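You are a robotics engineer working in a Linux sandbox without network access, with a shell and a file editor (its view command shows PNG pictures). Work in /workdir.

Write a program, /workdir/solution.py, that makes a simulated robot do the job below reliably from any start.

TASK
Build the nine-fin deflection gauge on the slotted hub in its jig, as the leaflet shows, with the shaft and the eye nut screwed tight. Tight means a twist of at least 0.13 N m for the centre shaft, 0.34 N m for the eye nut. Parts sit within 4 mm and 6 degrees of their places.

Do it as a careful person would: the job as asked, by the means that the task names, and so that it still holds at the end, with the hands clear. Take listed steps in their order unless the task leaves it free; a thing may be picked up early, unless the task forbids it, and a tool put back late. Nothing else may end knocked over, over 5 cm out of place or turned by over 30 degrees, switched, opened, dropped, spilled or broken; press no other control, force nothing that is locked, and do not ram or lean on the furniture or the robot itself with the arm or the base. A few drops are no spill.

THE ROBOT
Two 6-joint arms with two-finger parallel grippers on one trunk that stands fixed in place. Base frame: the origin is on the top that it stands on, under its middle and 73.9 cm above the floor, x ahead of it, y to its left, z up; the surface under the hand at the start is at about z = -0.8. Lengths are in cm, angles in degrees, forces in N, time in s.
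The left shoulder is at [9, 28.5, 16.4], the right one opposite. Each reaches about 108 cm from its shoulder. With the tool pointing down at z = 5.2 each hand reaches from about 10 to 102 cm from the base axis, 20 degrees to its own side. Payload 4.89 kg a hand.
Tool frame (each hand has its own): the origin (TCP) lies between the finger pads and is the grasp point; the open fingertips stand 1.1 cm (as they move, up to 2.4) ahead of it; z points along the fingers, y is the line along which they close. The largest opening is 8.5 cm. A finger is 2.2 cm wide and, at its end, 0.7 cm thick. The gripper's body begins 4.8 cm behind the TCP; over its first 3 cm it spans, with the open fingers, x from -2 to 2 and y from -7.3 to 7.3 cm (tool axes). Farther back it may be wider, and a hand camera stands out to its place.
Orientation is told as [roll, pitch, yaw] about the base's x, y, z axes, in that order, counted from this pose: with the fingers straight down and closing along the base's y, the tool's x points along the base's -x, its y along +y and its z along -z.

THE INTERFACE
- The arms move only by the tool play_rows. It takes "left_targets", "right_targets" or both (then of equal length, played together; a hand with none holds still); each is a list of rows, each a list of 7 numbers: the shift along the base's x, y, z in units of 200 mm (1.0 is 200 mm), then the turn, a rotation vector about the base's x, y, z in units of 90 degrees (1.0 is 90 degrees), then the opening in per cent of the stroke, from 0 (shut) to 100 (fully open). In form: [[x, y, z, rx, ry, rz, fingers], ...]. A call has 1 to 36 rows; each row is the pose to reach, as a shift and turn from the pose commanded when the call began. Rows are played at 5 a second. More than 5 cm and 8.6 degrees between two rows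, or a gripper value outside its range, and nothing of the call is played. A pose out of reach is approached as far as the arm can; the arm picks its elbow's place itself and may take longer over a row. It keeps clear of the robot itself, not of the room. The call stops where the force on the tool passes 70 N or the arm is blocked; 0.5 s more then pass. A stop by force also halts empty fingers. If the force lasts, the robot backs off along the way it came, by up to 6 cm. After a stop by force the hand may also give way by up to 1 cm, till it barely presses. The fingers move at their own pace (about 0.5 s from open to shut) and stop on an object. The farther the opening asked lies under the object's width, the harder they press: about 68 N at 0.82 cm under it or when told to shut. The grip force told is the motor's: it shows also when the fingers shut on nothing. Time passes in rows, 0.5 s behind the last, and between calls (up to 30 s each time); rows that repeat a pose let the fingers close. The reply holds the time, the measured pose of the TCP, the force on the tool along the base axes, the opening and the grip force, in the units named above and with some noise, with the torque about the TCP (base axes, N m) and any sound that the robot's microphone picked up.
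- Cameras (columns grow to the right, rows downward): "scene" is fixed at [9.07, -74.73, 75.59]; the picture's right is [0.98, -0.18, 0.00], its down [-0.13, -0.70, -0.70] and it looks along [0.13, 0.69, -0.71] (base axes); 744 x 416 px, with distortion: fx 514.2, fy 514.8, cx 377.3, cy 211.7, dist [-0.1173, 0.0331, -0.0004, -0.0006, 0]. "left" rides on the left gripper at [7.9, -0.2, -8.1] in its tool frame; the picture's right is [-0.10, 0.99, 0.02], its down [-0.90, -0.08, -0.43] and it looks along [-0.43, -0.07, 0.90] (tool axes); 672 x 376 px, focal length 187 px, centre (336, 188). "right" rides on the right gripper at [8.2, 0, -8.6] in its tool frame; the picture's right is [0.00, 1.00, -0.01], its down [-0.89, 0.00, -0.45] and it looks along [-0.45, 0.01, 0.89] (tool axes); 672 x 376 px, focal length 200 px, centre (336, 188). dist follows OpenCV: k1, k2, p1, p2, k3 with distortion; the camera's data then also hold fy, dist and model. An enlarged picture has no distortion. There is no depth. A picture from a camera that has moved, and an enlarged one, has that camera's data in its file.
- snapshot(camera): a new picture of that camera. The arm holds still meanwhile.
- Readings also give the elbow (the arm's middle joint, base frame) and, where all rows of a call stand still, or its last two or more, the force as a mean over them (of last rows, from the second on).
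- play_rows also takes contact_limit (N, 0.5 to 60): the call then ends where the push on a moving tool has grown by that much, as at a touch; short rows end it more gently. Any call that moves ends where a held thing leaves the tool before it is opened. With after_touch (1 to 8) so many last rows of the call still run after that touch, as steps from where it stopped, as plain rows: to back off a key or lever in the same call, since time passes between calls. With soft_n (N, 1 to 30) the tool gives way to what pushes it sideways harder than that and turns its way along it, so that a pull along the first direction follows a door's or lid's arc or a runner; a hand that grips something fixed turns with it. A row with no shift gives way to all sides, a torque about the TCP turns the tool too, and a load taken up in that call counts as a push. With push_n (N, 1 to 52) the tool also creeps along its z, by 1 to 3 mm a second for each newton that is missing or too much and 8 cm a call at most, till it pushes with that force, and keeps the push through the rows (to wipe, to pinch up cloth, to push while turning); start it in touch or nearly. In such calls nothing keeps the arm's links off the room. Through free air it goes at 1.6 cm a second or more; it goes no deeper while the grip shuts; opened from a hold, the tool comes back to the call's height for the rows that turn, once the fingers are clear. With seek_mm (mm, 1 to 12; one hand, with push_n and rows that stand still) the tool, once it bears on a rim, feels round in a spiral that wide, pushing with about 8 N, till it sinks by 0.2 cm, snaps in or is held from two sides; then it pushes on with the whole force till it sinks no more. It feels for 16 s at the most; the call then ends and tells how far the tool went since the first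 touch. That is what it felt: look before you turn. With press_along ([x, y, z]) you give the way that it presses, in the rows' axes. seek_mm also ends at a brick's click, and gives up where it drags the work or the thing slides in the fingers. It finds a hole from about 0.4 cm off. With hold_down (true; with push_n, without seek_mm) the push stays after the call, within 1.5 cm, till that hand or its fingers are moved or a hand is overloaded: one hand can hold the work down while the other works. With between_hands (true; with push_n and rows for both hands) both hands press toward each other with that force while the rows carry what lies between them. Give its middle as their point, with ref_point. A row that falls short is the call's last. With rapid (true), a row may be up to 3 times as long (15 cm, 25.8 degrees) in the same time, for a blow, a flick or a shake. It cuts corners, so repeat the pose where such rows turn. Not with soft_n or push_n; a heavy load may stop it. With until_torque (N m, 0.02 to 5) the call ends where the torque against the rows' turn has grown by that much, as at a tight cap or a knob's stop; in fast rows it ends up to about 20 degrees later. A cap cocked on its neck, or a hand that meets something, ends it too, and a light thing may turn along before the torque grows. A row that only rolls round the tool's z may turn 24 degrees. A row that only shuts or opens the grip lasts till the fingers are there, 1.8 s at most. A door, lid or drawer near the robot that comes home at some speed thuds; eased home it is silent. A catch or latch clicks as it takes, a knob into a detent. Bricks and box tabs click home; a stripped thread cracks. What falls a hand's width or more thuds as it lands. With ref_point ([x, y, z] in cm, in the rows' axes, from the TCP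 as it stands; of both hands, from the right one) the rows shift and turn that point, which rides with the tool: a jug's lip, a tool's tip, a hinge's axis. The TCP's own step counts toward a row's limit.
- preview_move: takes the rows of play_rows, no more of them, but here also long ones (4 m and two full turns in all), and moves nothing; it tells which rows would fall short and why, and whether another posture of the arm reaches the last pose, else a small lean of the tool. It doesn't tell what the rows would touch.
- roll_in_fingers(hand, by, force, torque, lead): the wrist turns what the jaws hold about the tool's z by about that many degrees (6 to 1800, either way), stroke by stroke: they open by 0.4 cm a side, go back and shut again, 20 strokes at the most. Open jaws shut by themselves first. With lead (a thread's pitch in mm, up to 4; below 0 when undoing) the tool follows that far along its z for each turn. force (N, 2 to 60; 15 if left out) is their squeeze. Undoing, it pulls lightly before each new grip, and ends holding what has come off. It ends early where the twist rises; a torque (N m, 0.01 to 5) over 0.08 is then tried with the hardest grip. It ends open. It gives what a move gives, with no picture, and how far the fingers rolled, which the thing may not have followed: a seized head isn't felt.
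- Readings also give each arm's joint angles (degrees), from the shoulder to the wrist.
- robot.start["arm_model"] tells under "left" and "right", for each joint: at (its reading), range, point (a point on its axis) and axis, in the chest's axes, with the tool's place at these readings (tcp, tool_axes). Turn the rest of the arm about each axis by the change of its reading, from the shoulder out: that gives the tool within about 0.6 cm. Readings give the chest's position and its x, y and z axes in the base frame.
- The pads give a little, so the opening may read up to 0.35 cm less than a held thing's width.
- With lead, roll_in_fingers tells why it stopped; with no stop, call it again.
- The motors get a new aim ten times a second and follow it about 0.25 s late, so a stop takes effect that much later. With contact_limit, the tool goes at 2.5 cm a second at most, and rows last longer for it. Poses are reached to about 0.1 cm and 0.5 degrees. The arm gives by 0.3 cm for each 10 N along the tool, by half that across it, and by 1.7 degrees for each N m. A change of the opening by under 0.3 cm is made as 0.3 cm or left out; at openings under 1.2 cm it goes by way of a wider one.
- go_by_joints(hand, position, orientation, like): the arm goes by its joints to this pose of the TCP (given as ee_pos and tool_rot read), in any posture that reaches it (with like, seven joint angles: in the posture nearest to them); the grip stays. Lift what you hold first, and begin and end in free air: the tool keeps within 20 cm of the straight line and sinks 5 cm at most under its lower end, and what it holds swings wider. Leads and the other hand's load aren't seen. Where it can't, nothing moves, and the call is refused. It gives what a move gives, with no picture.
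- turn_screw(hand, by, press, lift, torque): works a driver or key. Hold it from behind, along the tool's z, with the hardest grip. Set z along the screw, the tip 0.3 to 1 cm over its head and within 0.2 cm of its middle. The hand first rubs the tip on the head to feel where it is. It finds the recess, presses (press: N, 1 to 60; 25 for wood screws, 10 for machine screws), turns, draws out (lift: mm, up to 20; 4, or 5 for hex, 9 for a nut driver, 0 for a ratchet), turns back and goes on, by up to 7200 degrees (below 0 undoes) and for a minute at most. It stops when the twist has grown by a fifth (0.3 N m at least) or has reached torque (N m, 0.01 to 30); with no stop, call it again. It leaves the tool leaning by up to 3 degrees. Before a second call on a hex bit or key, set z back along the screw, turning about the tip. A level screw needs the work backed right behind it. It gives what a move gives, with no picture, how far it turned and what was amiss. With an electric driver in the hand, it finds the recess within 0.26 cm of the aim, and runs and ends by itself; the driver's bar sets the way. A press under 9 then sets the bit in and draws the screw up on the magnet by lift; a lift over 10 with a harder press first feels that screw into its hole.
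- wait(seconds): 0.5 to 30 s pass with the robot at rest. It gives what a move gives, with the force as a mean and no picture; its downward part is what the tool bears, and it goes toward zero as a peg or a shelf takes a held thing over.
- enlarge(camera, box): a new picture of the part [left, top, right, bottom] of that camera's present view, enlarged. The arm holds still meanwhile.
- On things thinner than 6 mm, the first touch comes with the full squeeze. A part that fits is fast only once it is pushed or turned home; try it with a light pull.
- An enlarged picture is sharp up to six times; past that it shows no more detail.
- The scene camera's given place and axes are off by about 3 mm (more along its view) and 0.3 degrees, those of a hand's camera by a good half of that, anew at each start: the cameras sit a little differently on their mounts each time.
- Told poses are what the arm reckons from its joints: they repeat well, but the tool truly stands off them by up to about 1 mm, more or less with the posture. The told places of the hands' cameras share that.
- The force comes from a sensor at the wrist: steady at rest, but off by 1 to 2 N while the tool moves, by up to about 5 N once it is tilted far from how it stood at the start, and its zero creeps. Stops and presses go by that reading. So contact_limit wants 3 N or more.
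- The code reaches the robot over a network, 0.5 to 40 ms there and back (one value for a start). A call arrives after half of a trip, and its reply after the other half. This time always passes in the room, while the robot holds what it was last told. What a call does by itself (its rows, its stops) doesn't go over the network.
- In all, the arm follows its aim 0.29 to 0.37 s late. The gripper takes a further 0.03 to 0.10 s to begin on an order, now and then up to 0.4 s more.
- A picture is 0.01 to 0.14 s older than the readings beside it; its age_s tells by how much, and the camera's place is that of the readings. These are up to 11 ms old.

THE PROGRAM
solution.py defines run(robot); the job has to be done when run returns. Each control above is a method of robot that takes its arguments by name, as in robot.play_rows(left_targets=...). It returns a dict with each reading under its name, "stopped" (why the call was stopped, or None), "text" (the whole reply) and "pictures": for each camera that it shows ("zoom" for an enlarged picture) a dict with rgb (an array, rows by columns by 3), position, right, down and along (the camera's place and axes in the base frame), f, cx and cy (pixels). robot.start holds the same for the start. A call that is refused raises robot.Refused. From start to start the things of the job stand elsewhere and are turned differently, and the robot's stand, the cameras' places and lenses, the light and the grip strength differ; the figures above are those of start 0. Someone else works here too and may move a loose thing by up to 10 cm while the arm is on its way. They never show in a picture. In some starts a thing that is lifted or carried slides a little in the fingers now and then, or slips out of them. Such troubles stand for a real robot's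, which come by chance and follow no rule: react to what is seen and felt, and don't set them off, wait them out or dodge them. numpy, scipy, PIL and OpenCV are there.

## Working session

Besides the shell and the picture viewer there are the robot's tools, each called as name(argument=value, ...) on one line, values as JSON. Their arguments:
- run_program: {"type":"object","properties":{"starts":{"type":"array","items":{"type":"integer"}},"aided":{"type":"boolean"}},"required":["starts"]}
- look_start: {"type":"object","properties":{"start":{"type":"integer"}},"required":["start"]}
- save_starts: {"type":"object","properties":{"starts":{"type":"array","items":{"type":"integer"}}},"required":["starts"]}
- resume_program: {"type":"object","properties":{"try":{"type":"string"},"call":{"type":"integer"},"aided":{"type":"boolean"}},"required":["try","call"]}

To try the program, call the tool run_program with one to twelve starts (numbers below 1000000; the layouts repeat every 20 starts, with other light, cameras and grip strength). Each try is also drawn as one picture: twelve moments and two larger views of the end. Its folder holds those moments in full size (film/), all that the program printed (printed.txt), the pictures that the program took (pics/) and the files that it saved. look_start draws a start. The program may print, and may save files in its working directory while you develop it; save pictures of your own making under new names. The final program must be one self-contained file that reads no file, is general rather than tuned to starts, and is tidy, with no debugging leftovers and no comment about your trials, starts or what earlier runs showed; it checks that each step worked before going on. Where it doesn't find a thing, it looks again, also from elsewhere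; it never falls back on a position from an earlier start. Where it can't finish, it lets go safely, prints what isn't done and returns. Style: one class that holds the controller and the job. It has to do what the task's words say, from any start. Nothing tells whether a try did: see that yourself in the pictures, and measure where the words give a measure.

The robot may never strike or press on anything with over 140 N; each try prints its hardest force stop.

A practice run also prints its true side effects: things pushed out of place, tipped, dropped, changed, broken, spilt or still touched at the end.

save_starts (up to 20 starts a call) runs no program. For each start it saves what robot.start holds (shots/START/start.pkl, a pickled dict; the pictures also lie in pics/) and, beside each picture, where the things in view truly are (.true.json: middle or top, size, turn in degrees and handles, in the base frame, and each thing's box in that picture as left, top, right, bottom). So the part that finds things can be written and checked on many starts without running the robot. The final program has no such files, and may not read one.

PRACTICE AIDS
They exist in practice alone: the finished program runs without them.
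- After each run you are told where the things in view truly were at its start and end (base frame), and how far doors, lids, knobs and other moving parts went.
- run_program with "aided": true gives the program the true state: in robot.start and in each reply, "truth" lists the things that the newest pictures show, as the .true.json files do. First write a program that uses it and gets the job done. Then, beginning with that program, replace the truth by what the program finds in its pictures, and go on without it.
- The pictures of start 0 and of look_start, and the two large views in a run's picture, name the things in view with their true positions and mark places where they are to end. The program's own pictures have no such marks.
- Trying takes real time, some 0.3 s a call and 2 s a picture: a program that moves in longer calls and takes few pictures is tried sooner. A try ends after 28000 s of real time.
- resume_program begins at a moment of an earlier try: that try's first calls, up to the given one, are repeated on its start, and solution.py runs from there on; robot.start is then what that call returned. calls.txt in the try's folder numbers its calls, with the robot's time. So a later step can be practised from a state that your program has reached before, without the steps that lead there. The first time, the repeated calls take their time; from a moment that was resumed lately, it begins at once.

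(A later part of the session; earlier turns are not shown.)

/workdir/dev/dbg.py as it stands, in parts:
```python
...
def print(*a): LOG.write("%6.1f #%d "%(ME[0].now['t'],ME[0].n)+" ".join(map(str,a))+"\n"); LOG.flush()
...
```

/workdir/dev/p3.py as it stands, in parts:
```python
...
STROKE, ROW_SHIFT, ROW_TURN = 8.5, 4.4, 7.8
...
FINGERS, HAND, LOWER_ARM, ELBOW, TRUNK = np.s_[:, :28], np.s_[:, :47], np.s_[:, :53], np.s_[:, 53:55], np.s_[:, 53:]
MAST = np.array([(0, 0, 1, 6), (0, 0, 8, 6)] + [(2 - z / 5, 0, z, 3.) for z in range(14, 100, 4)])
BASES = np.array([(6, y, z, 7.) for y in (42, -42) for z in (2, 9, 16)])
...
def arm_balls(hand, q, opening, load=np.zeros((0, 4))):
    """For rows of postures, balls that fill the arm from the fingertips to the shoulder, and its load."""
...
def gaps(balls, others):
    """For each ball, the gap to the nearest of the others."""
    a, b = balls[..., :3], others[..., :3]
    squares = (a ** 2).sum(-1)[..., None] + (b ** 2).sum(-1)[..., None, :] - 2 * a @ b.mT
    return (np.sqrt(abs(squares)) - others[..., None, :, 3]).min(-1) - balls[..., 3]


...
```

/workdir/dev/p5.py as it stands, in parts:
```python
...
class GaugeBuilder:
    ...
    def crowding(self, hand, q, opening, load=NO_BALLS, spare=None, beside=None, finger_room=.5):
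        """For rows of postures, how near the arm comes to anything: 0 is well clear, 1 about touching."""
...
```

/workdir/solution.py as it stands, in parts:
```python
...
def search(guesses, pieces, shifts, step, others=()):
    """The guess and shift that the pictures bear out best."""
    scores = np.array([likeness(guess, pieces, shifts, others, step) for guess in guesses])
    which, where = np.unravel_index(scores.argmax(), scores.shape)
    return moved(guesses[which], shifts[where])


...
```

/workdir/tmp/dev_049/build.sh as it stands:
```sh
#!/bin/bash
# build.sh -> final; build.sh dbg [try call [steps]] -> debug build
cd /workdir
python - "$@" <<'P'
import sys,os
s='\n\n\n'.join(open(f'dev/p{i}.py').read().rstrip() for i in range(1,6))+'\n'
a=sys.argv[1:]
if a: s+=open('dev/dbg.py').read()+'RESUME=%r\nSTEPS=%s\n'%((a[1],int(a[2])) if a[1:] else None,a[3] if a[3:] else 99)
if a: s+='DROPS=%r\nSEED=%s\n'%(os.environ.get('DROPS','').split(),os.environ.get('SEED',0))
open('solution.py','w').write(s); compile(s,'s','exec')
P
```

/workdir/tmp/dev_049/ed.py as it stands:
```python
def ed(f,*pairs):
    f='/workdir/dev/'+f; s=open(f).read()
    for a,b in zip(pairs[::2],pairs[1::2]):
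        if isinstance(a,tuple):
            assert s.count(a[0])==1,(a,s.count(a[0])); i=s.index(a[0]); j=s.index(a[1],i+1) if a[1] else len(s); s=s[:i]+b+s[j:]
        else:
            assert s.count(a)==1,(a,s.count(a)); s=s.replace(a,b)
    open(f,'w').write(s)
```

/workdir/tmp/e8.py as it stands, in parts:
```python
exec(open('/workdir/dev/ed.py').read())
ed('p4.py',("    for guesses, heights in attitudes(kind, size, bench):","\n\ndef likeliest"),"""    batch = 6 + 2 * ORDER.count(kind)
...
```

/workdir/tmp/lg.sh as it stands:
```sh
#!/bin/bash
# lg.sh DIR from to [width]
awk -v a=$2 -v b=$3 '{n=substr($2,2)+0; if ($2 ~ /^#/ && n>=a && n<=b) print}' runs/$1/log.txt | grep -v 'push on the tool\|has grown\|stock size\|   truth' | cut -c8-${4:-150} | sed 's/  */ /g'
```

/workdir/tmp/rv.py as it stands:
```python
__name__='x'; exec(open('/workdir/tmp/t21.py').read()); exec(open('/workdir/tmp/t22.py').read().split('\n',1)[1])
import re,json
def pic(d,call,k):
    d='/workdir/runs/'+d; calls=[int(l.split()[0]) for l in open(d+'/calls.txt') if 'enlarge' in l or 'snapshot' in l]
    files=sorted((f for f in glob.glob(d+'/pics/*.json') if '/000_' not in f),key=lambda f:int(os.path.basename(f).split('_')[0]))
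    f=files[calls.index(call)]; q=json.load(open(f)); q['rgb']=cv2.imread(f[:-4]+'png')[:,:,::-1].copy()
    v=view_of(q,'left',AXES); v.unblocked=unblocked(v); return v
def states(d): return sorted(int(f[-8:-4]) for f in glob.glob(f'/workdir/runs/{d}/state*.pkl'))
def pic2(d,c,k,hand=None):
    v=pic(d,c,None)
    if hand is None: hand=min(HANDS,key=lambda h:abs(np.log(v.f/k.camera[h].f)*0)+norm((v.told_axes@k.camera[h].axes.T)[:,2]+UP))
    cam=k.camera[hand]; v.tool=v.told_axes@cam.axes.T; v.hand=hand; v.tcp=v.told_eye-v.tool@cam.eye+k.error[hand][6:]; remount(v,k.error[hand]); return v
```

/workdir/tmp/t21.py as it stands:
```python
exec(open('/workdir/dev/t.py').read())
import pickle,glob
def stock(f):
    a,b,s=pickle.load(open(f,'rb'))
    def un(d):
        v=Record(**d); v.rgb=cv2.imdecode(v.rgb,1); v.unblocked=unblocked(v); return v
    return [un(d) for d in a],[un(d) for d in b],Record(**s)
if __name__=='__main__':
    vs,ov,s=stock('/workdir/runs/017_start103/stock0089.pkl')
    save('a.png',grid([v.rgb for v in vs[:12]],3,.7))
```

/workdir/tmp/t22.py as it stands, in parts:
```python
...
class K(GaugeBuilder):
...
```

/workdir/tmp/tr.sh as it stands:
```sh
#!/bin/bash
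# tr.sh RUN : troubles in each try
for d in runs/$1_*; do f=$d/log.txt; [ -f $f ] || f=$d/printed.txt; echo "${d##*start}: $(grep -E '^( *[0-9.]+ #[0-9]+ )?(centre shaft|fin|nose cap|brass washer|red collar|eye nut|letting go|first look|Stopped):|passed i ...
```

```bash
cd /workdir; tmp/tr.sh 053; grep -H "park -\?[1-9]" runs/053_*/log.txt | cut -c6-150; tmp/lg.sh 053_start465 380 480 170 | grep -v "lower\|realign\|moved" | head -50
```

```text
461: 
462: 
463: 
464: 
465: #336 brass washer: it isn't where it seemed to be;#342 brass washer: the arm didn't get there;#402 brass washer: it isn't where it seemed to be;
466: #325 nose cap: it isn't where it seemed to be;
467: 
472: #324 nose cap: it isn't where it seemed to be;
485: #269 fin: the fingers met something beside it;
492: 
053_start465/log.txt: 771.3 #331   plan left park 90 cost 1.89 [-80.  66.   2.   0.   0.  40.] cam -0.8
053_start465/log.txt: 779.4 #334   plan left park 90 cost 1.89 [-80.  66.   2.   0.   0.  40.] cam -0.8
053_start465/log.txt: 886.2 #423   plan left park -60 cost 2.88 [-85.  63.   2. -20.  -2.  -5.] cam 0.0
053_start465/log.txt: 903.2 #427   plan left park -60 cost 2.78 [-85.  63.   2. -20.  -2.  -5.] cam 0.0
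053_start472/log.txt: 902.7 #404   plan left park 90 cost 2.64 [ -85.   62.    2.   -8.    6. -142.] cam -1.0
053_start472/log.txt: 916.4 #409   plan left park 90 cost 2.41 [ -83.   65.    2.   -0.    0. -139.] cam -0.9
053_start485/log.txt: 805.4 #357   plan left park 90 cost 1.89 [-80.  66.   2.   0.   0.  40.] cam -0.8
053_start485/log.txt: 813.4 #360   plan left park 90 cost 1.89 [-80.  66.   2.   0.   0.  40.] cam -0.8
#400 detect washer 1 -> 1 best left 0.49
#400 0.64 washer at [ 56.89 -49.54 1.08] tilt 0.0 yaw 0
#400 plan right park 0 cost 4.01 [-26. 52. 3. 8. 6. -34.] cam -0.5
#402 measure 0.15 washer at [ 56.86 -50.8 1.05] tilt 0.0 yaw 0
#402 brass washer: it isn't where it seemed to be
#403 MOUNT washer 12 cpu 65
#413 detect washer 1 -> 0 best left 0.86
#423 detect washer 1 -> 1 best left 0.36
#423 1.06 washer at [ -1.7 -30.49 -0.03] tilt 0.0 yaw 0
#423 plan left park -60 cost 2.88 [-85. 63. 2. -20. -2. -5.] cam 0.0
#427 measure 0.69 washer at [ -1.8 -30.41 -0.19] tilt 0.0 yaw 0
#427 plan left park -60 cost 2.78 [-85. 63. 2. -20. -2. -5.] cam 0.0
#429 measure 0.64 washer at [ -1.8 -30.41 -0.05] tilt 0.0 yaw 0
#437 shut 3.04 of 3.09 [-0.7, -0.2, -0.2] 61.1
#449 sits 0.75 washer at [28.58 -7.12 19.7 ] tilt 0.0 yaw 22
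#449 sits True [ 0.03 -0.04 -0.33]
#449 MOUNT collar 13 cpu 72
#449 plan right park 0 cost 0.71 [-16. 37. 2. 0. 0. -24.] cam -0.8
#453 measure 0.81 collar at [ 45.41 -39.54 -0.05] tilt 0.0 yaw 0
#453 plan right park 0 cost 0.59 [-16. 37. 2. 0. 0. -24.] cam -0.8
#456 slowly 6
#457 measure 0.81 collar at [ 45.42 -39.54 0.06] tilt 0.0 yaw 0
#465 shut 3.63 of 3.68 [-1.7, 0.3, -0.1] 61.3
#477 sits 0.77 collar at [28.52 -7.22 20.26] tilt 0.2 yaw 62
#477 sits True [-0.08 -0.1 -0.43]
#477 MOUNT nut 14 cpu 74
#477 plan right park 0 cost 0.44 [ 36. 22. 3. -0. -0. 150.] cam -1.0
```

```bash
cd /workdir; tmp/lg.sh 053_start465 331 345 260; tmp/lg.sh 053_start485 262 282 200; cat > tmp/t75.py <<'E'
__name__='x'; exec(open('/workdir/tmp/rv.py').read())
for d,n in(('053_start465',403),('049_start452',469)):
    k=K(d,n); print(d,k.snags)
    for h,S in k.snags.items():
        for q in S:
            arm=arm_balls(h,q[None],STROKE)[0]; k.snags={'left':[],'right':[]}
            print(' mast',gaps(arm,MAST).min().round(1),gaps(arm,MAST).argmin(),'trunk',gaps(arm[HAND],arm[TRUNK]).min().round(1),'bases',gaps(arm[LOWER_ARM],BASES).min().round(1),'crowd',k.crowding(h,q[None],STROKE),arm[0,gaps(arm,MAST).argmin()].round(1))
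E
OMP_NUM_THREADS=1 python tmp/t75.py
```

```text
#331 sits 0.57 cap at [28.59 -7.1 17.69] tilt 0.5 yaw -18
#331 sits True [ 0.02 0.01 -0.17]
#331 MOUNT washer 12 cpu 56
#331 plan left park 90 cost 1.89 [-80. 66. 2. 0. 0. 40.] cam -0.8
#334 measure 0.69 washer at [ 4.07 -25.78 -0.14] tilt 0.0 yaw 0
#334 plan left park 90 cost 1.89 [-80. 66. 2. 0. 0. 40.] cam -0.8
#336 measure 0.38 washer at [ 4.07 -25.75 -0.26] tilt 0.0 yaw 0
#336 brass washer: it isn't where it seemed to be
#337 MOUNT washer 12 cpu 59
#341 > play_rows ["right hand out of reach, approached as far as the arm can: row 14 (row 14: the arm would meet the robot's body; short by 1.6 cm an"]
#342 brass washer: the arm didn't get there
#342 MOUNT washer 12 cpu 60
#262 sits 0.65 fin at [ 28.03 -11.33 10.65] tilt 0.2 yaw -98
#262 sits True [ 0.01 0.03 -0.05]
#262 MOUNT fin 8 cpu 50
#262 plan right park 0 cost 0.92 [-30. 16. 13. 6. -8. 56.] cam 1.0
#265 measure 0.66 fin at [ 22.72 -40.12 7.1 ] tilt 0.0 yaw -153
#265 plan right park 0 cost 0.89 [-30. 16. 13. 6. -8. 56.] cam 1.0
#267 measure 0.69 fin at [ 22.73 -40.08 7.19] tilt 0.0 yaw -153
#269 > play_rows ["right hand out of reach, approached as far as the arm can: row 14 (row 14: the arm would meet the robot's body; short by 0.6 cm an"]
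#269 fin: the fingers met something beside it
#270 MOUNT fin 8 cpu 51
#270 plan right park 0 cost 0.10 [ -19. 29. 13. 0. 0. -164.] cam 1.0
#272 measure 0.65 fin at [ 37.53 -38.77 7.15] tilt 0.0 yaw -4
#272 plan right park 0 cost 0.10 [ -19. 29. 13. 0. 0. -165.] cam 1.0
#275 measure 0.70 fin at [ 37.51 -38.79 7.22] tilt 0.0 yaw -4
#278 shut 0.47 of 0.47 [-0.3, 0.8, -0.2] 53.7
053_start465 {'left': [], 'right': [array([109.435,  38.138,  56.533,  13.231,   4.617, -18.9  ])]}
 mast 4.3 39 trunk 23.3 bases 35.0 crowd [0.] [-19.3 -10.5  80.    4.5]
049_start452 {'left': [], 'right': [array([103.45 ,  33.874,  58.202,  12.47 ,   3.742,  -6.573])]}
 mast 4.7 39 trunk 22.1 bases 35.0 crowd [0.] [-14.9 -12.2  81.8   4.5]
```

```bash
cd /workdir; python - <<'E'
exec(open('/workdir/dev/ed.py').read())
ed('p3.py',"MAST = np.array([(0, 0, 1, 6), (0, 0, 8, 6)] + [","MAST = np.array([(0, 0, 1, 6), (0, 0, 8, 6), (-16, 0, 84, 8)] + [")
E
dev/build.sh; wc -l solution.py; awk 'length>120' solution.py | wc -l; python - <<'E'
import ast,re,collections
s=open('/workdir/solution.py').read(); t=ast.parse(s); c=collections.Counter(re.findall(r'[A-Za-z_]\w*',s))
names=[n.name for n in ast.walk(t) if isinstance(n,(ast.FunctionDef,ast.ClassDef))]+[n.id for n in ast.walk(t) if isinstance(n,ast.Name) and isinstance(n.ctx,ast.Store)]+[a.asname or a.name for n in ast.walk(t) if isinstance(n,(ast.Import,ast.ImportFrom)) for a in n.names]
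print('unused',sorted({n for n in names if c[n]<2})); print([l for l in s.split('\n') if re.search(r'\bopen\(|pickle|truth|imwrite',l)])
E
cat dev/p1.py | head -60
```

```text
1945 solution.py
0
unused ['__init__']
[]
"""Builds the nine-fin deflection gauge: shaft, nine fins, nose cap, washer, collar, eye nut.

Lengths are in cm and angles in degrees.  A thing is a drawing of a part together with a place,
a turn and a size; it is found by laying the drawing's edges over the hand cameras' pictures.
"""
from contextlib import suppress
from functools import partial
from itertools import cycle, groupby, pairwise, permutations, product
from types import SimpleNamespace as Record

import cv2
import numpy as np
from scipy import ndimage
from scipy.spatial.transform import Rotation

cv2.setNumThreads(1)

# ---------------------------------------------------------------- geometry

AXES = np.eye(3)
AHEAD, LEFT, UP = AXES
LEVEL = np.array([1., 1., 0.])


def norm(v):
    return np.linalg.norm(v, axis=-1)


def unit(v):
    return v / (norm(v)[..., None] + 1e-12)


def wrap(angle):
    return (angle + 180) % 360 - 180


def heading(angle):
    a = np.radians(angle)
    return np.stack([np.cos(a), np.sin(a), 0 * a], -1)


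def bearing(v):
    return np.degrees(np.arctan2(v[..., 1], v[..., 0]))


def turn(axis, angle=1.):
    return Rotation.from_rotvec(np.multiply.outer(angle, axis), degrees=True).as_matrix()


def turn_of(R):
    return Rotation.from_matrix(R).as_rotvec(degrees=True)


def frame(z, x):
    """The axes with this z whose x lies nearest to the given one."""
    z = unit(z)
    x = unit(x - z * (x @ z))
    return np.stack([x, np.cross(z, x), z], 1)
```

```bash
cd /workdir; cp solution.py tmp/final_054.py; rm -rf runs/049_*/pics runs/051_*/pics
```

```text
(no output)
```

run_program(starts=[468,469,470,471,473,474,475,476,477,478,479])

```text
start 468: the program ran to its end; ended at 1155 s after 558 calls; force stops 0; side effects: none; picture: runs/054_start468/film.png
truly, at the start (base frame, cm): gauge fin middle [50.5, -21.0, 7.0], turned 19.0 degrees; gauge fin middle [49.3, -17.4, 7.0], turned 19.0 degrees; gauge fin middle [48.0, -13.7, 7.0], turned 19.0 degrees; gauge fin middle [46.8, -10.0, 7.0], turned 19.0 degrees; gauge fin middle [45.5, -6.4, 7.0], turned 19.0 degrees; gauge fin middle [22.7, -8.0, 7.0], turned -158.0 degrees; gauge fin middle [24.1, -11.6, 7.0], turned -158.0 degrees; gauge fin middle [25.6, -15.2, 7.0], turned -158.0 degrees; gauge fin middle [27.1, -18.7, 7.0], turned -158.0 degrees; nose cap middle [48.4, 21.1, 1.3], turned -161.0 degrees; brass washer middle [34.8, -1.2, -0.5], turned 164.0 degrees; red collar middle [42.2, -23.2, -0.3], turned 176.0 degrees; centre shaft middle [21.3, 20.6, 8.7], turned -93.0 degrees; eye nut middle [43.1, 3.2, 0.2], turned 56.0 degrees; leaflet middle [65.8, -13.2, 12.3], turned -75.0 degrees; alcohol spray trigger middle [44.1, 42.8, 15.8], turned to -0.0 degrees (shut 0.0, open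 20.0)
truly, at the end (base frame, cm): gauge fin middle [36.2, 11.5, 10.6], turned 32.0 degrees; gauge fin middle [33.9, 13.3, 10.6], turned 71.0 degrees; gauge fin middle [28.5, 8.4, 10.6], turned -168.0 degrees; gauge fin middle [31.0, 13.2, 10.6], turned 112.0 degrees; gauge fin middle [28.8, 11.2, 10.6], turned 152.0 degrees; gauge fin middle [35.4, 6.1, 10.6], turned -48.0 degrees; gauge fin middle [36.8, 8.7, 10.6], turned -8.0 degrees; gauge fin middle [32.8, 5.1, 10.6], turned -88.0 degrees; gauge fin middle [30.0, 5.9, 10.6], turned -128.0 degrees; nose cap middle [32.6, 9.3, 18.0], turned -172.0 degrees; brass washer middle [32.6, 9.3, 20.3], turned 156.0 degrees; red collar middle [32.5, 9.3, 21.0], turned -148.0 degrees; centre shaft middle [32.6, 9.3, 14.4], turned 144.0 degrees; eye nut middle [32.6, 9.3, 24.3], turned 97.0 degrees
truly, parts that move: alcohol spray trigger turns from 0 (shut) to 20 (open) degrees: -0 at the start, -0 to -0 on the way, -0 at the end
fin: it slipped out of the fingers
nose cap: it slipped out of the fingers
The gauge is built, with the shaft and the eye nut tight.

start 469: the program ran to its end; ended at 1146 s after 547 calls; force stops 0; side effects: none; picture: runs/054_start469/film.png
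truly, at the start (base frame, cm): gauge fin middle [20.2, 31.3, 6.6], turned -137.0 degrees; gauge fin middle [22.8, 28.6, 6.6], turned -137.0 degrees; gauge fin middle [25.4, 25.8, 6.6], turned -137.0 degrees; gauge fin middle [28.0, 23.0, 6.6], turned -137.0 degrees; gauge fin middle [30.6, 20.2, 6.6], turned -137.0 degrees; gauge fin middle [33.3, -6.5, 6.6], turned 171.0 degrees; gauge fin middle [32.7, -10.3, 6.6], turned 171.0 degrees; gauge fin middle [32.1, -14.0, 6.6], turned 171.0 degrees; gauge fin middle [31.6, -17.8, 6.6], turned 171.0 degrees; brass washer middle [37.3, 7.8, -0.7], turned 113.0 degrees; red collar middle [34.4, -25.9, -0.5], turned 30.0 degrees; centre shaft middle [7.1, -12.2, 8.2], turned 64.0 degrees; eye nut middle [38.2, -1.4, -0.1], turned 32.0 degrees; leaflet middle [56.4, -5.1, 11.5], turned -82.0 degrees; slotted hub middle [26.2, 6.6, 3.6], turned -78.0 degrees; fin holder middle [26.3, 26.7, 0.3], turned -47.0 degrees
truly, at the end (base frame, cm): gauge fin middle [22.1, 5.9, 10.1], turned -171.0 degrees; gauge fin middle [22.6, 8.7, 10.1], turned 150.0 degrees; gauge fin middle [24.8, 10.5, 10.1], turned 110.0 degrees; gauge fin middle [30.3, 5.8, 10.1], turned -10.0 degrees; gauge fin middle [29.8, 8.6, 10.1], turned 29.0 degrees; gauge fin middle [27.6, 10.4, 10.1], turned 70.0 degrees; gauge fin middle [28.9, 3.3, 10.1], turned -50.0 degrees; gauge fin middle [26.2, 2.4, 10.1], turned -90.0 degrees; gauge fin middle [23.4, 3.4, 10.1], turned -131.0 degrees; nose cap middle [26.2, 6.6, 17.4], turned 145.0 degrees; brass washer middle [26.2, 6.5, 19.5], turned 142.0 degrees; red collar middle [26.2, 6.6, 20.2], turned 58.0 degrees; centre shaft middle [26.2, 6.6, 13.8], turned -94.0 degrees; eye nut middle [26.2, 6.6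, 23.5], turned 21.0 degrees
truly, parts that move: alcohol spray trigger turns from 0 (shut) to 20 (open) degrees: -0 at the start, -0 to -0 on the way, -0 at the end
fin: it slipped out of the fingers
The gauge is built, with the shaft and the eye nut tight.

start 470: the program ran to its end; ended at 1181 s after 561 calls; force stops 0; side effects: none; picture: runs/054_start470/film.png
truly, at the start (base frame, cm): gauge fin middle [45.3, 32.7, 6.9], turned 168.0 degrees; gauge fin middle [44.4, 28.6, 6.9], turned 168.0 degrees; gauge fin middle [43.6, 24.5, 6.9], turned 168.0 degrees; gauge fin middle [42.7, 20.4, 6.9], turned 168.0 degrees; gauge fin middle [41.8, 16.3, 6.9], turned 168.0 degrees; gauge fin middle [47.0, -14.2, 6.9], turned -175.0 degrees; gauge fin middle [47.4, -18.4, 6.9], turned -175.0 degrees; gauge fin middle [47.7, -22.6, 6.9], turned -175.0 degrees; gauge fin middle [48.1, -26.7, 6.9], turned -175.0 degrees; nose cap middle [20.2, 16.0, 1.1], turned -53.0 degrees; brass washer middle [53.1, -2.5, -0.7], turned 158.0 degrees; red collar middle [58.6, -8.5, -0.5], turned -170.0 degrees; centre shaft middle [27.6, -27.1, 8.5], turned -5.0 degrees; eye nut middle [25.9, -15.2, 0.1], turned -32.0 degrees; alcohol spray trigger middle [57.1, 43.8, 17.2], turned to -0.0 degrees (shut 0.0, open 20.0); alcohol spray middle [59.4, 46.1, 10.4], turned 44.0 degrees
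truly, at the end (base frame, cm): gauge fin middle [36.0, -4.1, 10.5], turned -170.0 degrees; gauge fin middle [36.5, -0.9, 10.5], turned 150.0 degrees; gauge fin middle [39.0, 1.1, 10.5], turned 110.0 degrees; gauge fin middle [42.1, 1.1, 10.5], turned 70.0 degrees; gauge fin middle [44.6, -1.0, 10.5], turned 30.0 degrees; gauge fin middle [43.5, -6.8, 10.5], turned -50.0 degrees; gauge fin middle [45.1, -4.1, 10.5], turned -10.0 degrees; gauge fin middle [40.5, -7.9, 10.5], turned -90.0 degrees; gauge fin middle [37.5, -6.8, 10.5], turned -130.0 degrees; nose cap middle [40.6, -3.2, 18.0], turned -70.0 degrees; brass washer middle [40.6, -3.3, 20.2], turned 148.0 degrees; red collar middle [40.6, -3.2, 20.9], turned 176.0 degrees; centre shaft middle [40.5, -3.3, 14.3], turned 154.0 degrees; eye nut middle [40.5, -3.3, 24.3], turned -18.0 degrees
truly, parts that move: alcohol spray trigger turns from 0 (shut) to 20 (open) degrees: -0 at the start, -0 to -0 on the way, -0 at the end
nose cap: it slipped out of the fingers
nose cap: it slipped out of the fingers
The gauge is built, with the shaft and the eye nut tight.

start 471: the program ran to its end; ended at 1231 s after 580 calls; force stops 0; side effects: none; picture: runs/054_start471/film.png
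truly, at the start (base frame, cm): gauge fin middle [42.4, 29.8, 7.8], turned -145.0 degrees; gauge fin middle [44.8, 26.4, 7.8], turned -145.0 degrees; gauge fin middle [47.2, 23.0, 7.8], turned -145.0 degrees; gauge fin middle [49.6, 19.5, 7.8], turned -145.0 degrees; gauge fin middle [52.0, 16.1, 7.8], turned -145.0 degrees; gauge fin middle [54.4, -15.6, 7.8], turned 173.0 degrees; gauge fin middle [53.9, -19.7, 7.8], turned 173.0 degrees; gauge fin middle [53.4, -23.9, 7.8], turned 173.0 degrees; gauge fin middle [52.9, -28.0, 7.8], turned 173.0 degrees; nose cap middle [27.1, 0.4, 1.8], turned -5.0 degrees; brass washer middle [45.5, -17.0, 0.0], turned -71.0 degrees; red collar middle [26.5, -14.9, 0.2], turned -172.0 degrees; centre shaft middle [35.8, -16.9, 9.5], turned 50.0 degrees; eye nut middle [37.7, -44.7, 0.8], turned -33.0 degrees; fin holder middle [55.1, -22.0, 1.1], turned -97.0 degrees; slotted hub middle [41.9, -0.7, 4.6], turned -82.0 degrees
truly, at the end (base frame, cm): gauge fin middle [38.1, 1.8, 11.5], turned 146.0 degrees; gauge fin middle [40.6, 3.7, 11.5], turned 106.0 degrees; gauge fin middle [43.7, 3.5, 11.5], turned 65.0 degrees; gauge fin middle [46.0, 1.2, 11.5], turned 26.0 degrees; gauge fin middle [46.3, -1.8, 11.5], turned -14.0 degrees; gauge fin middle [44.5, -4.4, 11.5], turned -54.0 degrees; gauge fin middle [41.5, -5.2, 11.5], turned -93.0 degrees; gauge fin middle [38.7, -4.0, 11.5], turned -134.0 degrees; gauge fin middle [37.3, -1.2, 11.5], turned -174.0 degrees; nose cap middle [41.8, -0.7, 19.2], turned 21.0 degrees; brass washer middle [41.9, -0.7, 21.5], turned -45.0 degrees; red collar middle [41.8, -0.7, 22.2], turned 174.0 degrees; centre shaft middle [41.9, -0.7, 15.5], turned -173.0 degrees; eye nut middle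 [41.9, -0.7, 25.7], turned -39.0 degrees
truly, parts that move: alcohol spray trigger turns from 0 (shut) to 20 (open) degrees: -0 at the start, -0 to -0 on the way, -0 at the end
fin: it slipped out of the fingers
eye nut: it slipped out of the fingers
The gauge is built, with the shaft and the eye nut tight.

start 473: the program ran to its end; ended at 1113 s after 540 calls; force stops 0; side effects: none; picture: runs/054_start473/film.png
truly, at the start (base frame, cm): gauge fin middle [40.3, 23.3, 7.0], turned -140.0 degrees; gauge fin middle [42.8, 20.3, 7.0], turned -140.0 degrees; gauge fin middle [45.4, 17.3, 7.0], turned -140.0 degrees; gauge fin middle [47.9, 14.3, 7.0], turned -140.0 degrees; gauge fin middle [50.4, 11.3, 7.0], turned -140.0 degrees; gauge fin middle [34.9, -14.9, 7.0], turned 155.0 degrees; gauge fin middle [33.2, -18.4, 7.0], turned 155.0 degrees; gauge fin middle [31.6, -22.0, 7.0], turned 155.0 degrees; gauge fin middle [29.9, -25.5, 7.0], turned 155.0 degrees; red collar middle [39.3, 0.6, -0.3], turned -91.0 degrees; centre shaft middle [17.4, -17.6, 8.6], turned 157.0 degrees; eye nut middle [27.2, -32.2, 0.2], turned 15.0 degrees; bar code scanner middle [62.0, 25.5, 7.8], turned 161.0 degrees; leaflet middle [48.9, -36.2, 12.1], turned -104.0 degrees; fin holder middle [46.4, 18.1, 0.6], turned -50.0 degrees; fin holder middle [33.6, -20.8, 0.6], turned -115.0 degrees
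truly, at the end (base frame, cm): gauge fin middle [24.4, 0.2, 10.5], turned -156.0 degrees; gauge fin middle [26.0, 5.6, 10.5], turned 123.0 degrees; gauge fin middle [31.5, 4.9, 10.5], turned 43.0 degrees; gauge fin middle [28.8, 6.2, 10.5], turned 83.0 degrees; gauge fin middle [24.2, 3.2, 10.5], turned 163.0 degrees; gauge fin middle [31.8, -0.6, 10.5], turned -37.0 degrees; gauge fin middle [29.4, -2.3, 10.5], turned -77.0 degrees; gauge fin middle [32.7, 2.2, 10.5], turned 3.0 degrees; gauge fin middle [26.4, -2.0, 10.5], turned -116.0 degrees; nose cap middle [28.4, 1.9, 17.9], turned -2.0 degrees; brass washer middle [28.4, 1.9, 20.1], turned -17.0 degrees; red collar middle [28.4, 1.9, 20.8], turned -50.0 degrees; centre shaft middle [28.3, 1.9, 14.3], turned 60.0 degrees; eye nut middle [28.3, 1.9, 24.1], turned 3.0 degrees
The gauge is built, with the shaft and the eye nut tight.

start 474: the program ran to its end; ended at 1111 s after 517 calls; force stops 0; side effects: none; picture: runs/054_start474/film.png
truly, at the start (base frame, cm): gauge fin middle [51.5, 32.1, 7.0], turned 155.0 degrees; gauge fin middle [49.9, 28.6, 7.0], turned 155.0 degrees; gauge fin middle [48.3, 25.2, 7.0], turned 155.0 degrees; gauge fin middle [46.7, 21.7, 7.0], turned 155.0 degrees; gauge fin middle [45.1, 18.3, 7.0], turned 155.0 degrees; gauge fin middle [45.4, -5.4, 7.0], turned -178.0 degrees; gauge fin middle [45.5, -9.2, 7.0], turned -178.0 degrees; gauge fin middle [45.6, -13.0, 7.0], turned -178.0 degrees; gauge fin middle [45.7, -16.8, 7.0], turned -178.0 degrees; nose cap middle [17.3, 21.1, 1.5], turned -133.0 degrees; brass washer middle [25.5, -17.1, -0.2], turned 104.0 degrees; red collar middle [45.3, 2.9, 0.0], turned 148.0 degrees; centre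 shaft middle [25.5, -5.9, 8.6], turned -16.0 degrees; eye nut middle [20.7, -25.7, 1.1], turned 22.0 degrees; leaflet middle [66.1, -8.3, 11.9], turned -83.0 degrees; fin holder middle [46.8, -11.0, 0.8], turned -88.0 degrees
truly, at the end (base frame, cm): gauge fin middle [30.0, 7.7, 10.5], turned -174.0 degrees; gauge fin middle [30.6, 10.4, 10.5], turned 146.0 degrees; gauge fin middle [33.0, 12.1, 10.5], turned 106.0 degrees; gauge fin middle [38.2, 7.1, 10.5], turned -14.0 degrees; gauge fin middle [37.9, 9.9, 10.5], turned 27.0 degrees; gauge fin middle [35.8, 11.9, 10.5], turned 66.0 degrees; gauge fin middle [36.6, 4.7, 10.5], turned -54.0 degrees; gauge fin middle [33.9, 4.0, 10.5], turned -94.0 degrees; gauge fin middle [31.3, 5.1, 10.5], turned -134.0 degrees; nose cap middle [34.1, 8.1, 17.7], turned -147.0 degrees; brass washer middle [34.1, 8.1, 19.8], turned 130.0 degrees; red collar middle [34.1, 8.1, 20.5], turned 133.0 degrees; centre shaft middle [34.1, 8.1, 14.2], turned 40.0 degrees; eye nut middle [34.1, 8.1, 23.7], turned -125.0 degrees
The gauge is built, with the shaft and the eye nut tight.

start 475: the program ran to its end; ended at 1163 s after 552 calls; force stops 0; side effects: none; picture: runs/054_start475/film.png
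truly, at the start (base frame, cm): gauge fin middle [32.2, -38.7, 6.4], turned -13.0 degrees; gauge fin middle [33.1, -35.0, 6.4], turned -13.0 degrees; gauge fin middle [34.0, -31.3, 6.4], turned -13.0 degrees; gauge fin middle [34.8, -27.5, 6.4], turned -13.0 degrees; gauge fin middle [35.7, -23.8, 6.4], turned -13.0 degrees; gauge fin middle [46.9, 11.7, 6.4], turned -56.0 degrees; gauge fin middle [50.0, 13.8, 6.4], turned -56.0 degrees; gauge fin middle [53.2, 15.9, 6.4], turned -56.0 degrees; gauge fin middle [56.4, 18.0, 6.4], turned -56.0 degrees; nose cap middle [16.2, 7.4, 1.1], turned -172.0 degrees; brass washer middle [40.2, 6.8, -0.4], turned 173.0 degrees; red collar middle [14.3, -1.9, -0.3], turned 31.0 degrees; centre shaft middle [15.9, -22.1, 7.9], turned 97.0 degrees; eye nut middle [23.1, -6.5, 0.2], turned 58.0 degrees; fin holder middle [32.7, -31.0, 0.5], turned 77.0 degrees; parts board middle [18.1, -30.0, 0.5], turned -94.0 degrees
truly, at the end (base frame, cm): gauge fin middle [34.9, -4.8, 9.7], turned -28.0 degrees; gauge fin middle [29.8, -6.8, 9.7], turned -108.0 degrees; gauge fin middle [26.9, -2.2, 9.7], turned 172.0 degrees; gauge fin middle [30.9, 1.4, 9.7], turned 92.0 degrees; gauge fin middle [28.3, 0.3, 9.7], turned 133.0 degrees; gauge fin middle [33.7, 0.5, 9.7], turned 52.0 degrees; gauge fin middle [35.2, -1.9, 9.7], turned 12.0 degrees; gauge fin middle [32.7, -6.7, 9.7], turned -68.0 degrees; gauge fin middle [27.5, -5.1, 9.7], turned -148.0 degrees; nose cap middle [31.1, -2.8, 16.5], turned -161.0 degrees; brass washer middle [31.1, -2.8, 18.6], turned -177.0 degrees; red collar middle [31.1, -2.8, 19.2], turned 41.0 degrees; centre shaft middle [31.1, -2.8, 13.2], turned -93.0 degrees; eye nut middle [31.1, -2.8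, 22.3], turned -90.0 degrees
The gauge is built, with the shaft and the eye nut tight.

start 476: the program ran to its end; ended at 1148 s after 539 calls; force stops 0; side effects: none; picture: runs/054_start476/film.png
truly, at the start (base frame, cm): gauge fin middle [36.9, 25.1, 7.8], turned -172.0 degrees; gauge fin middle [37.5, 21.0, 7.8], turned -172.0 degrees; gauge fin middle [38.1, 16.9, 7.8], turned -172.0 degrees; gauge fin middle [38.7, 12.8, 7.8], turned -172.0 degrees; gauge fin middle [39.3, 8.6, 7.8], turned -172.0 degrees; gauge fin middle [21.2, -33.4, 7.8], turned 15.0 degrees; gauge fin middle [20.1, -29.3, 7.8], turned 15.0 degrees; gauge fin middle [19.1, -25.3, 7.8], turned 15.0 degrees; gauge fin middle [18.0, -21.3, 7.8], turned 15.0 degrees; nose cap middle [16.9, 1.9, 1.7], turned -137.0 degrees; brass washer middle [50.5, -0.5, -0.2], turned -32.0 degrees; red collar middle [50.8, -39.7, 0.0], turned 78.0 degrees; centre shaft middle [37.6, -37.0, 9.6], turned -18.0 degrees; eye nut middle [12.9, -12.5, 0.5], turned 161.0 degrees; fin holder middle [39.5, 17.1, 0.9], turned -82.0 degrees; slotted hub middle [35.2, -4.2, 4.5], turned -94.0 degrees
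truly, at the end (base frame, cm): gauge fin middle [33.9, -8.7, 11.7], turned -106.0 degrees; gauge fin middle [39.3, -6.3, 11.7], turned -26.0 degrees; gauge fin middle [34.8, 0.4, 11.7], turned 94.0 degrees; gauge fin middle [37.9, -0.5, 11.7], turned 55.0 degrees; gauge fin middle [39.7, -3.1, 11.7], turned 14.0 degrees; gauge fin middle [30.6, -3.8, 11.7], turned 174.0 degrees; gauge fin middle [31.4, -6.8, 11.7], turned -146.0 degrees; gauge fin middle [31.9, -0.9, 11.7], turned 134.0 degrees; gauge fin middle [37.1, -8.4, 11.7], turned -66.0 degrees; nose cap middle [35.2, -4.2, 19.6], turned -163.0 degrees; brass washer middle [35.2, -4.2, 22.0], turned -59.0 degrees; red collar middle [35.2, -4.2, 22.7], turned 133.0 degrees; centre shaft middle [35.2, -4.2, 15.7], turned 151.0 degrees; eye nut middle [35.2, -4.2, 26.3], turned -49.0 degrees
The gauge is built, with the shaft and the eye nut tight.

start 477: the program ran to its end; ended at 1115 s after 525 calls; force stops 0; side effects: none; picture: runs/054_start477/film.png
truly, at the start (base frame, cm): gauge fin middle [50.4, 27.8, 8.3], turned 164.0 degrees; gauge fin middle [49.2, 23.7, 8.3], turned 164.0 degrees; gauge fin middle [48.0, 19.6, 8.3], turned 164.0 degrees; gauge fin middle [46.9, 15.6, 8.3], turned 164.0 degrees; gauge fin middle [45.7, 11.5, 8.3], turned 164.0 degrees; gauge fin middle [46.5, -19.2, 8.3], turned 171.0 degrees; gauge fin middle [45.8, -23.4, 8.3], turned 171.0 degrees; gauge fin middle [45.1, -27.6, 8.3], turned 171.0 degrees; gauge fin middle [44.4, -31.8, 8.3], turned 171.0 degrees; nose cap middle [63.6, -1.3, 1.4], turned -83.0 degrees; brass washer middle [22.2, -52.3, -0.7], turned -57.0 degrees; red collar middle [23.0, -27.1, -0.4], turned -82.0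 degrees; centre shaft middle [36.3, -20.9, 10.2], turned 165.0 degrees; eye nut middle [35.2, -44.1, 0.1], turned -109.0 degrees; fin holder middle [49.4, 19.3, 0.6], turned -106.0 degrees; leaflet middle [64.9, -47.8, 14.9], turned -86.0 degrees
truly, at the end (base frame, cm): gauge fin middle [37.4, -5.5, 12.6], turned 170.0 degrees; gauge fin middle [39.0, -2.7, 12.6], turned 129.0 degrees; gauge fin middle [42.0, -1.6, 12.6], turned 90.0 degrees; gauge fin middle [45.0, -2.7, 12.6], turned 50.0 degrees; gauge fin middle [46.6, -5.5, 12.6], turned 10.0 degrees; gauge fin middle [46.0, -8.7, 12.6], turned -30.0 degrees; gauge fin middle [43.6, -10.7, 12.6], turned -70.0 degrees; gauge fin middle [40.4, -10.7, 12.6], turned -110.0 degrees; gauge fin middle [37.9, -8.6, 12.6], turned -150.0 degrees; nose cap middle [42.0, -6.3, 21.4], turned -114.0 degrees; brass washer middle [42.0, -6.3, 24.1], turned 33.0 degrees; red collar middle [42.0, -6.3, 24.9], turned -72.0 degrees; centre shaft middle [41.9, -6.3, 17.1], turned -139.0 degrees; eye nut middle [41.9, -6.3, 28.9], turned -120.0 degrees
The gauge is built, with the shaft and the eye nut tight.

start 478: the program ran to its end; ended at 1113 s after 530 calls; force stops 0; side effects: none; picture: runs/054_start478/film.png
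truly, at the start (base frame, cm): gauge fin middle [51.5, 31.7, 6.3], turned 160.0 degrees; gauge fin middle [50.1, 28.1, 6.3], turned 160.0 degrees; gauge fin middle [48.8, 24.4, 6.3], turned 160.0 degrees; gauge fin middle [47.4, 20.8, 6.3], turned 160.0 degrees; gauge fin middle [46.1, 17.1, 6.3], turned 160.0 degrees; gauge fin middle [30.3, -29.7, 6.3], turned 0.0 degrees; gauge fin middle [30.3, -25.8, 6.3], turned 0.0 degrees; gauge fin middle [30.3, -21.9, 6.3], turned 0.0 degrees; gauge fin middle [30.3, -18.0, 6.3], turned 0.0 degrees; nose cap middle [55.9, 5.6, 1.3], turned 159.0 degrees; brass washer middle [25.4, 2.0, -0.3], turned -97.0 degrees; red collar middle [43.9, -40.6, -0.1], turned -80.0 degrees; centre shaft middle [47.5, -30.5, 7.8], turned 4.0 degrees; eye nut middle [50.2, -6.9, 0.4], turned -38.0 degrees; alcohol spray trigger middle [70.8, 26.0, 16.2], turned to -0.0 degrees (shut 0.0, open 20.0); alcohol spray middle [69.9, 28.8, 9.9], turned 107.0 degrees
truly, at the end (base frame, cm): gauge fin middle [34.3, -1.1, 9.5], turned -141.0 degrees; gauge fin middle [33.4, 1.6, 9.5], turned 178.0 degrees; gauge fin middle [37.1, 5.8, 9.5], turned 99.0 degrees; gauge fin middle [40.0, 5.3, 9.5], turned 59.0 degrees; gauge fin middle [41.8, 3.0, 9.5], turned 19.0 degrees; gauge fin middle [36.9, -2.6, 9.5], turned -101.0 degrees; gauge fin middle [34.5, 4.4, 9.5], turned 139.0 degrees; gauge fin middle [39.9, -2.2, 9.5], turned -61.0 degrees; gauge fin middle [41.8, 0.0, 9.5], turned -21.0 degrees; nose cap middle [37.7, 1.6, 16.0], turned 135.0 degrees; brass washer middle [37.7, 1.5, 18.0], turned -81.0 degrees; red collar middle [37.7, 1.6, 18.6], turned -25.0 degrees; centre shaft middle [37.7, 1.6, 12.9], turned -160.0 degrees; eye nut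 middle [37.7, 1.6, 21.6], turned 9.0 degrees
truly, parts that move: alcohol spray trigger turns from 0 (shut) to 20 (open) degrees: -0 at the start, -0 to -0 on the way, -0 at the end
The gauge is built, with the shaft and the eye nut tight.

start 479: the program ran to its end; ended at 1147 s after 519 calls; force stops 0; side effects: none; picture: runs/054_start479/film.png
truly, at the start (base frame, cm): gauge fin middle [42.3, 34.1, 6.7], turned -165.0 degrees; gauge fin middle [43.3, 30.0, 6.7], turned -165.0 degrees; gauge fin middle [44.3, 26.0, 6.7], turned -165.0 degrees; gauge fin middle [45.4, 22.0, 6.7], turned -165.0 degrees; gauge fin middle [46.4, 18.0, 6.7], turned -165.0 degrees; gauge fin middle [48.3, -16.2, 6.7], turned -163.0 degrees; gauge fin middle [49.5, -20.2, 6.7], turned -163.0 degrees; gauge fin middle [50.7, -24.2, 6.7], turned -163.0 degrees; gauge fin middle [51.9, -28.2, 6.7], turned -163.0 degrees; nose cap middle [20.5, 2.2, 1.0], turned -44.0 degrees; brass washer middle [40.3, -14.9, -0.7], turned 24.0 degrees; red collar middle [52.2, -37.4, -0.5], turned -35.0 degrees; centre shaft middle [32.6, -19.4, 8.2], turned 146.0 degrees; eye nut middle [48.6, -7.3, 0.1], turned -34.0 degrees; alcohol spray trigger middle [70.2, 17.1, 17.1], turned to -0.0 degrees (shut 0.0, open 20.0); alcohol spray middle [67.8, 19.2, 10.3], turned 139.0 degrees
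truly, at the end (base frame, cm): gauge fin middle [32.7, 0.1, 10.1], turned -172.0 degrees; gauge fin middle [33.4, 3.2, 10.1], turned 147.0 degrees; gauge fin middle [35.9, 5.0, 10.1], turned 107.0 degrees; gauge fin middle [39.1, 4.9, 10.1], turned 67.0 degrees; gauge fin middle [41.4, 2.7, 10.1], turned 27.0 degrees; gauge fin middle [40.0, -3.0, 10.1], turned -53.0 degrees; gauge fin middle [41.8, -0.4, 10.1], turned -12.0 degrees; gauge fin middle [37.0, -4.0, 10.1], turned -93.0 degrees; gauge fin middle [34.1, -2.7, 10.1], turned -133.0 degrees; nose cap middle [37.3, 0.6, 17.4], turned -16.0 degrees; brass washer middle [37.3, 0.7, 19.6], turned 51.0 degrees; red collar middle [37.3, 0.7, 20.2], turned 31.0 degrees; centre shaft middle [37.3, 0.7, 13.9], turned -158.0 degrees; eye nut middle [37.3, 0.7, 23.5], turned -124.0 degrees
truly, parts that move: alcohol spray trigger turns from 0 (shut) to 20 (open) degrees: -0 at the start, -0 to -0 on the way, -0 at the end
The gauge is built, with the shaft and the eye nut tight.
```

```bash
cd /workdir; cmp solution.py runs/054_start468/solution.py && echo same; tmp/tr.sh 054; python - <<'E'
import cv2,glob,numpy as np
ims=[]
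for d in sorted(glob.glob('runs/054_*')):
    im=cv2.imread(sorted(glob.glob(d+'/film/*.png'))[-1]); im=cv2.resize(im,(744,416))[30:350,170:630].copy()
    cv2.putText(im,d[-3:],(5,20),0,.7,(0,255,255),2); ims.append(im)
ims.append(ims[0]*0)
cv2.imwrite('tmp/ends_054.png',np.vstack([np.hstack(ims[i:i+4]) for i in (0,4,8)]))
E
```

```text
same
468: fin: it slipped out of the fingers;nose cap: it slipped out of the fingers;
469: fin: it slipped out of the fingers;
470: nose cap: it slipped out of the fingers;nose cap: it slipped out of the fingers;
471: fin: it slipped out of the fingers;eye nut: it slipped out of the fingers;
473: 
474: 
475: 
476: 
477: 
478: 
479: 
```

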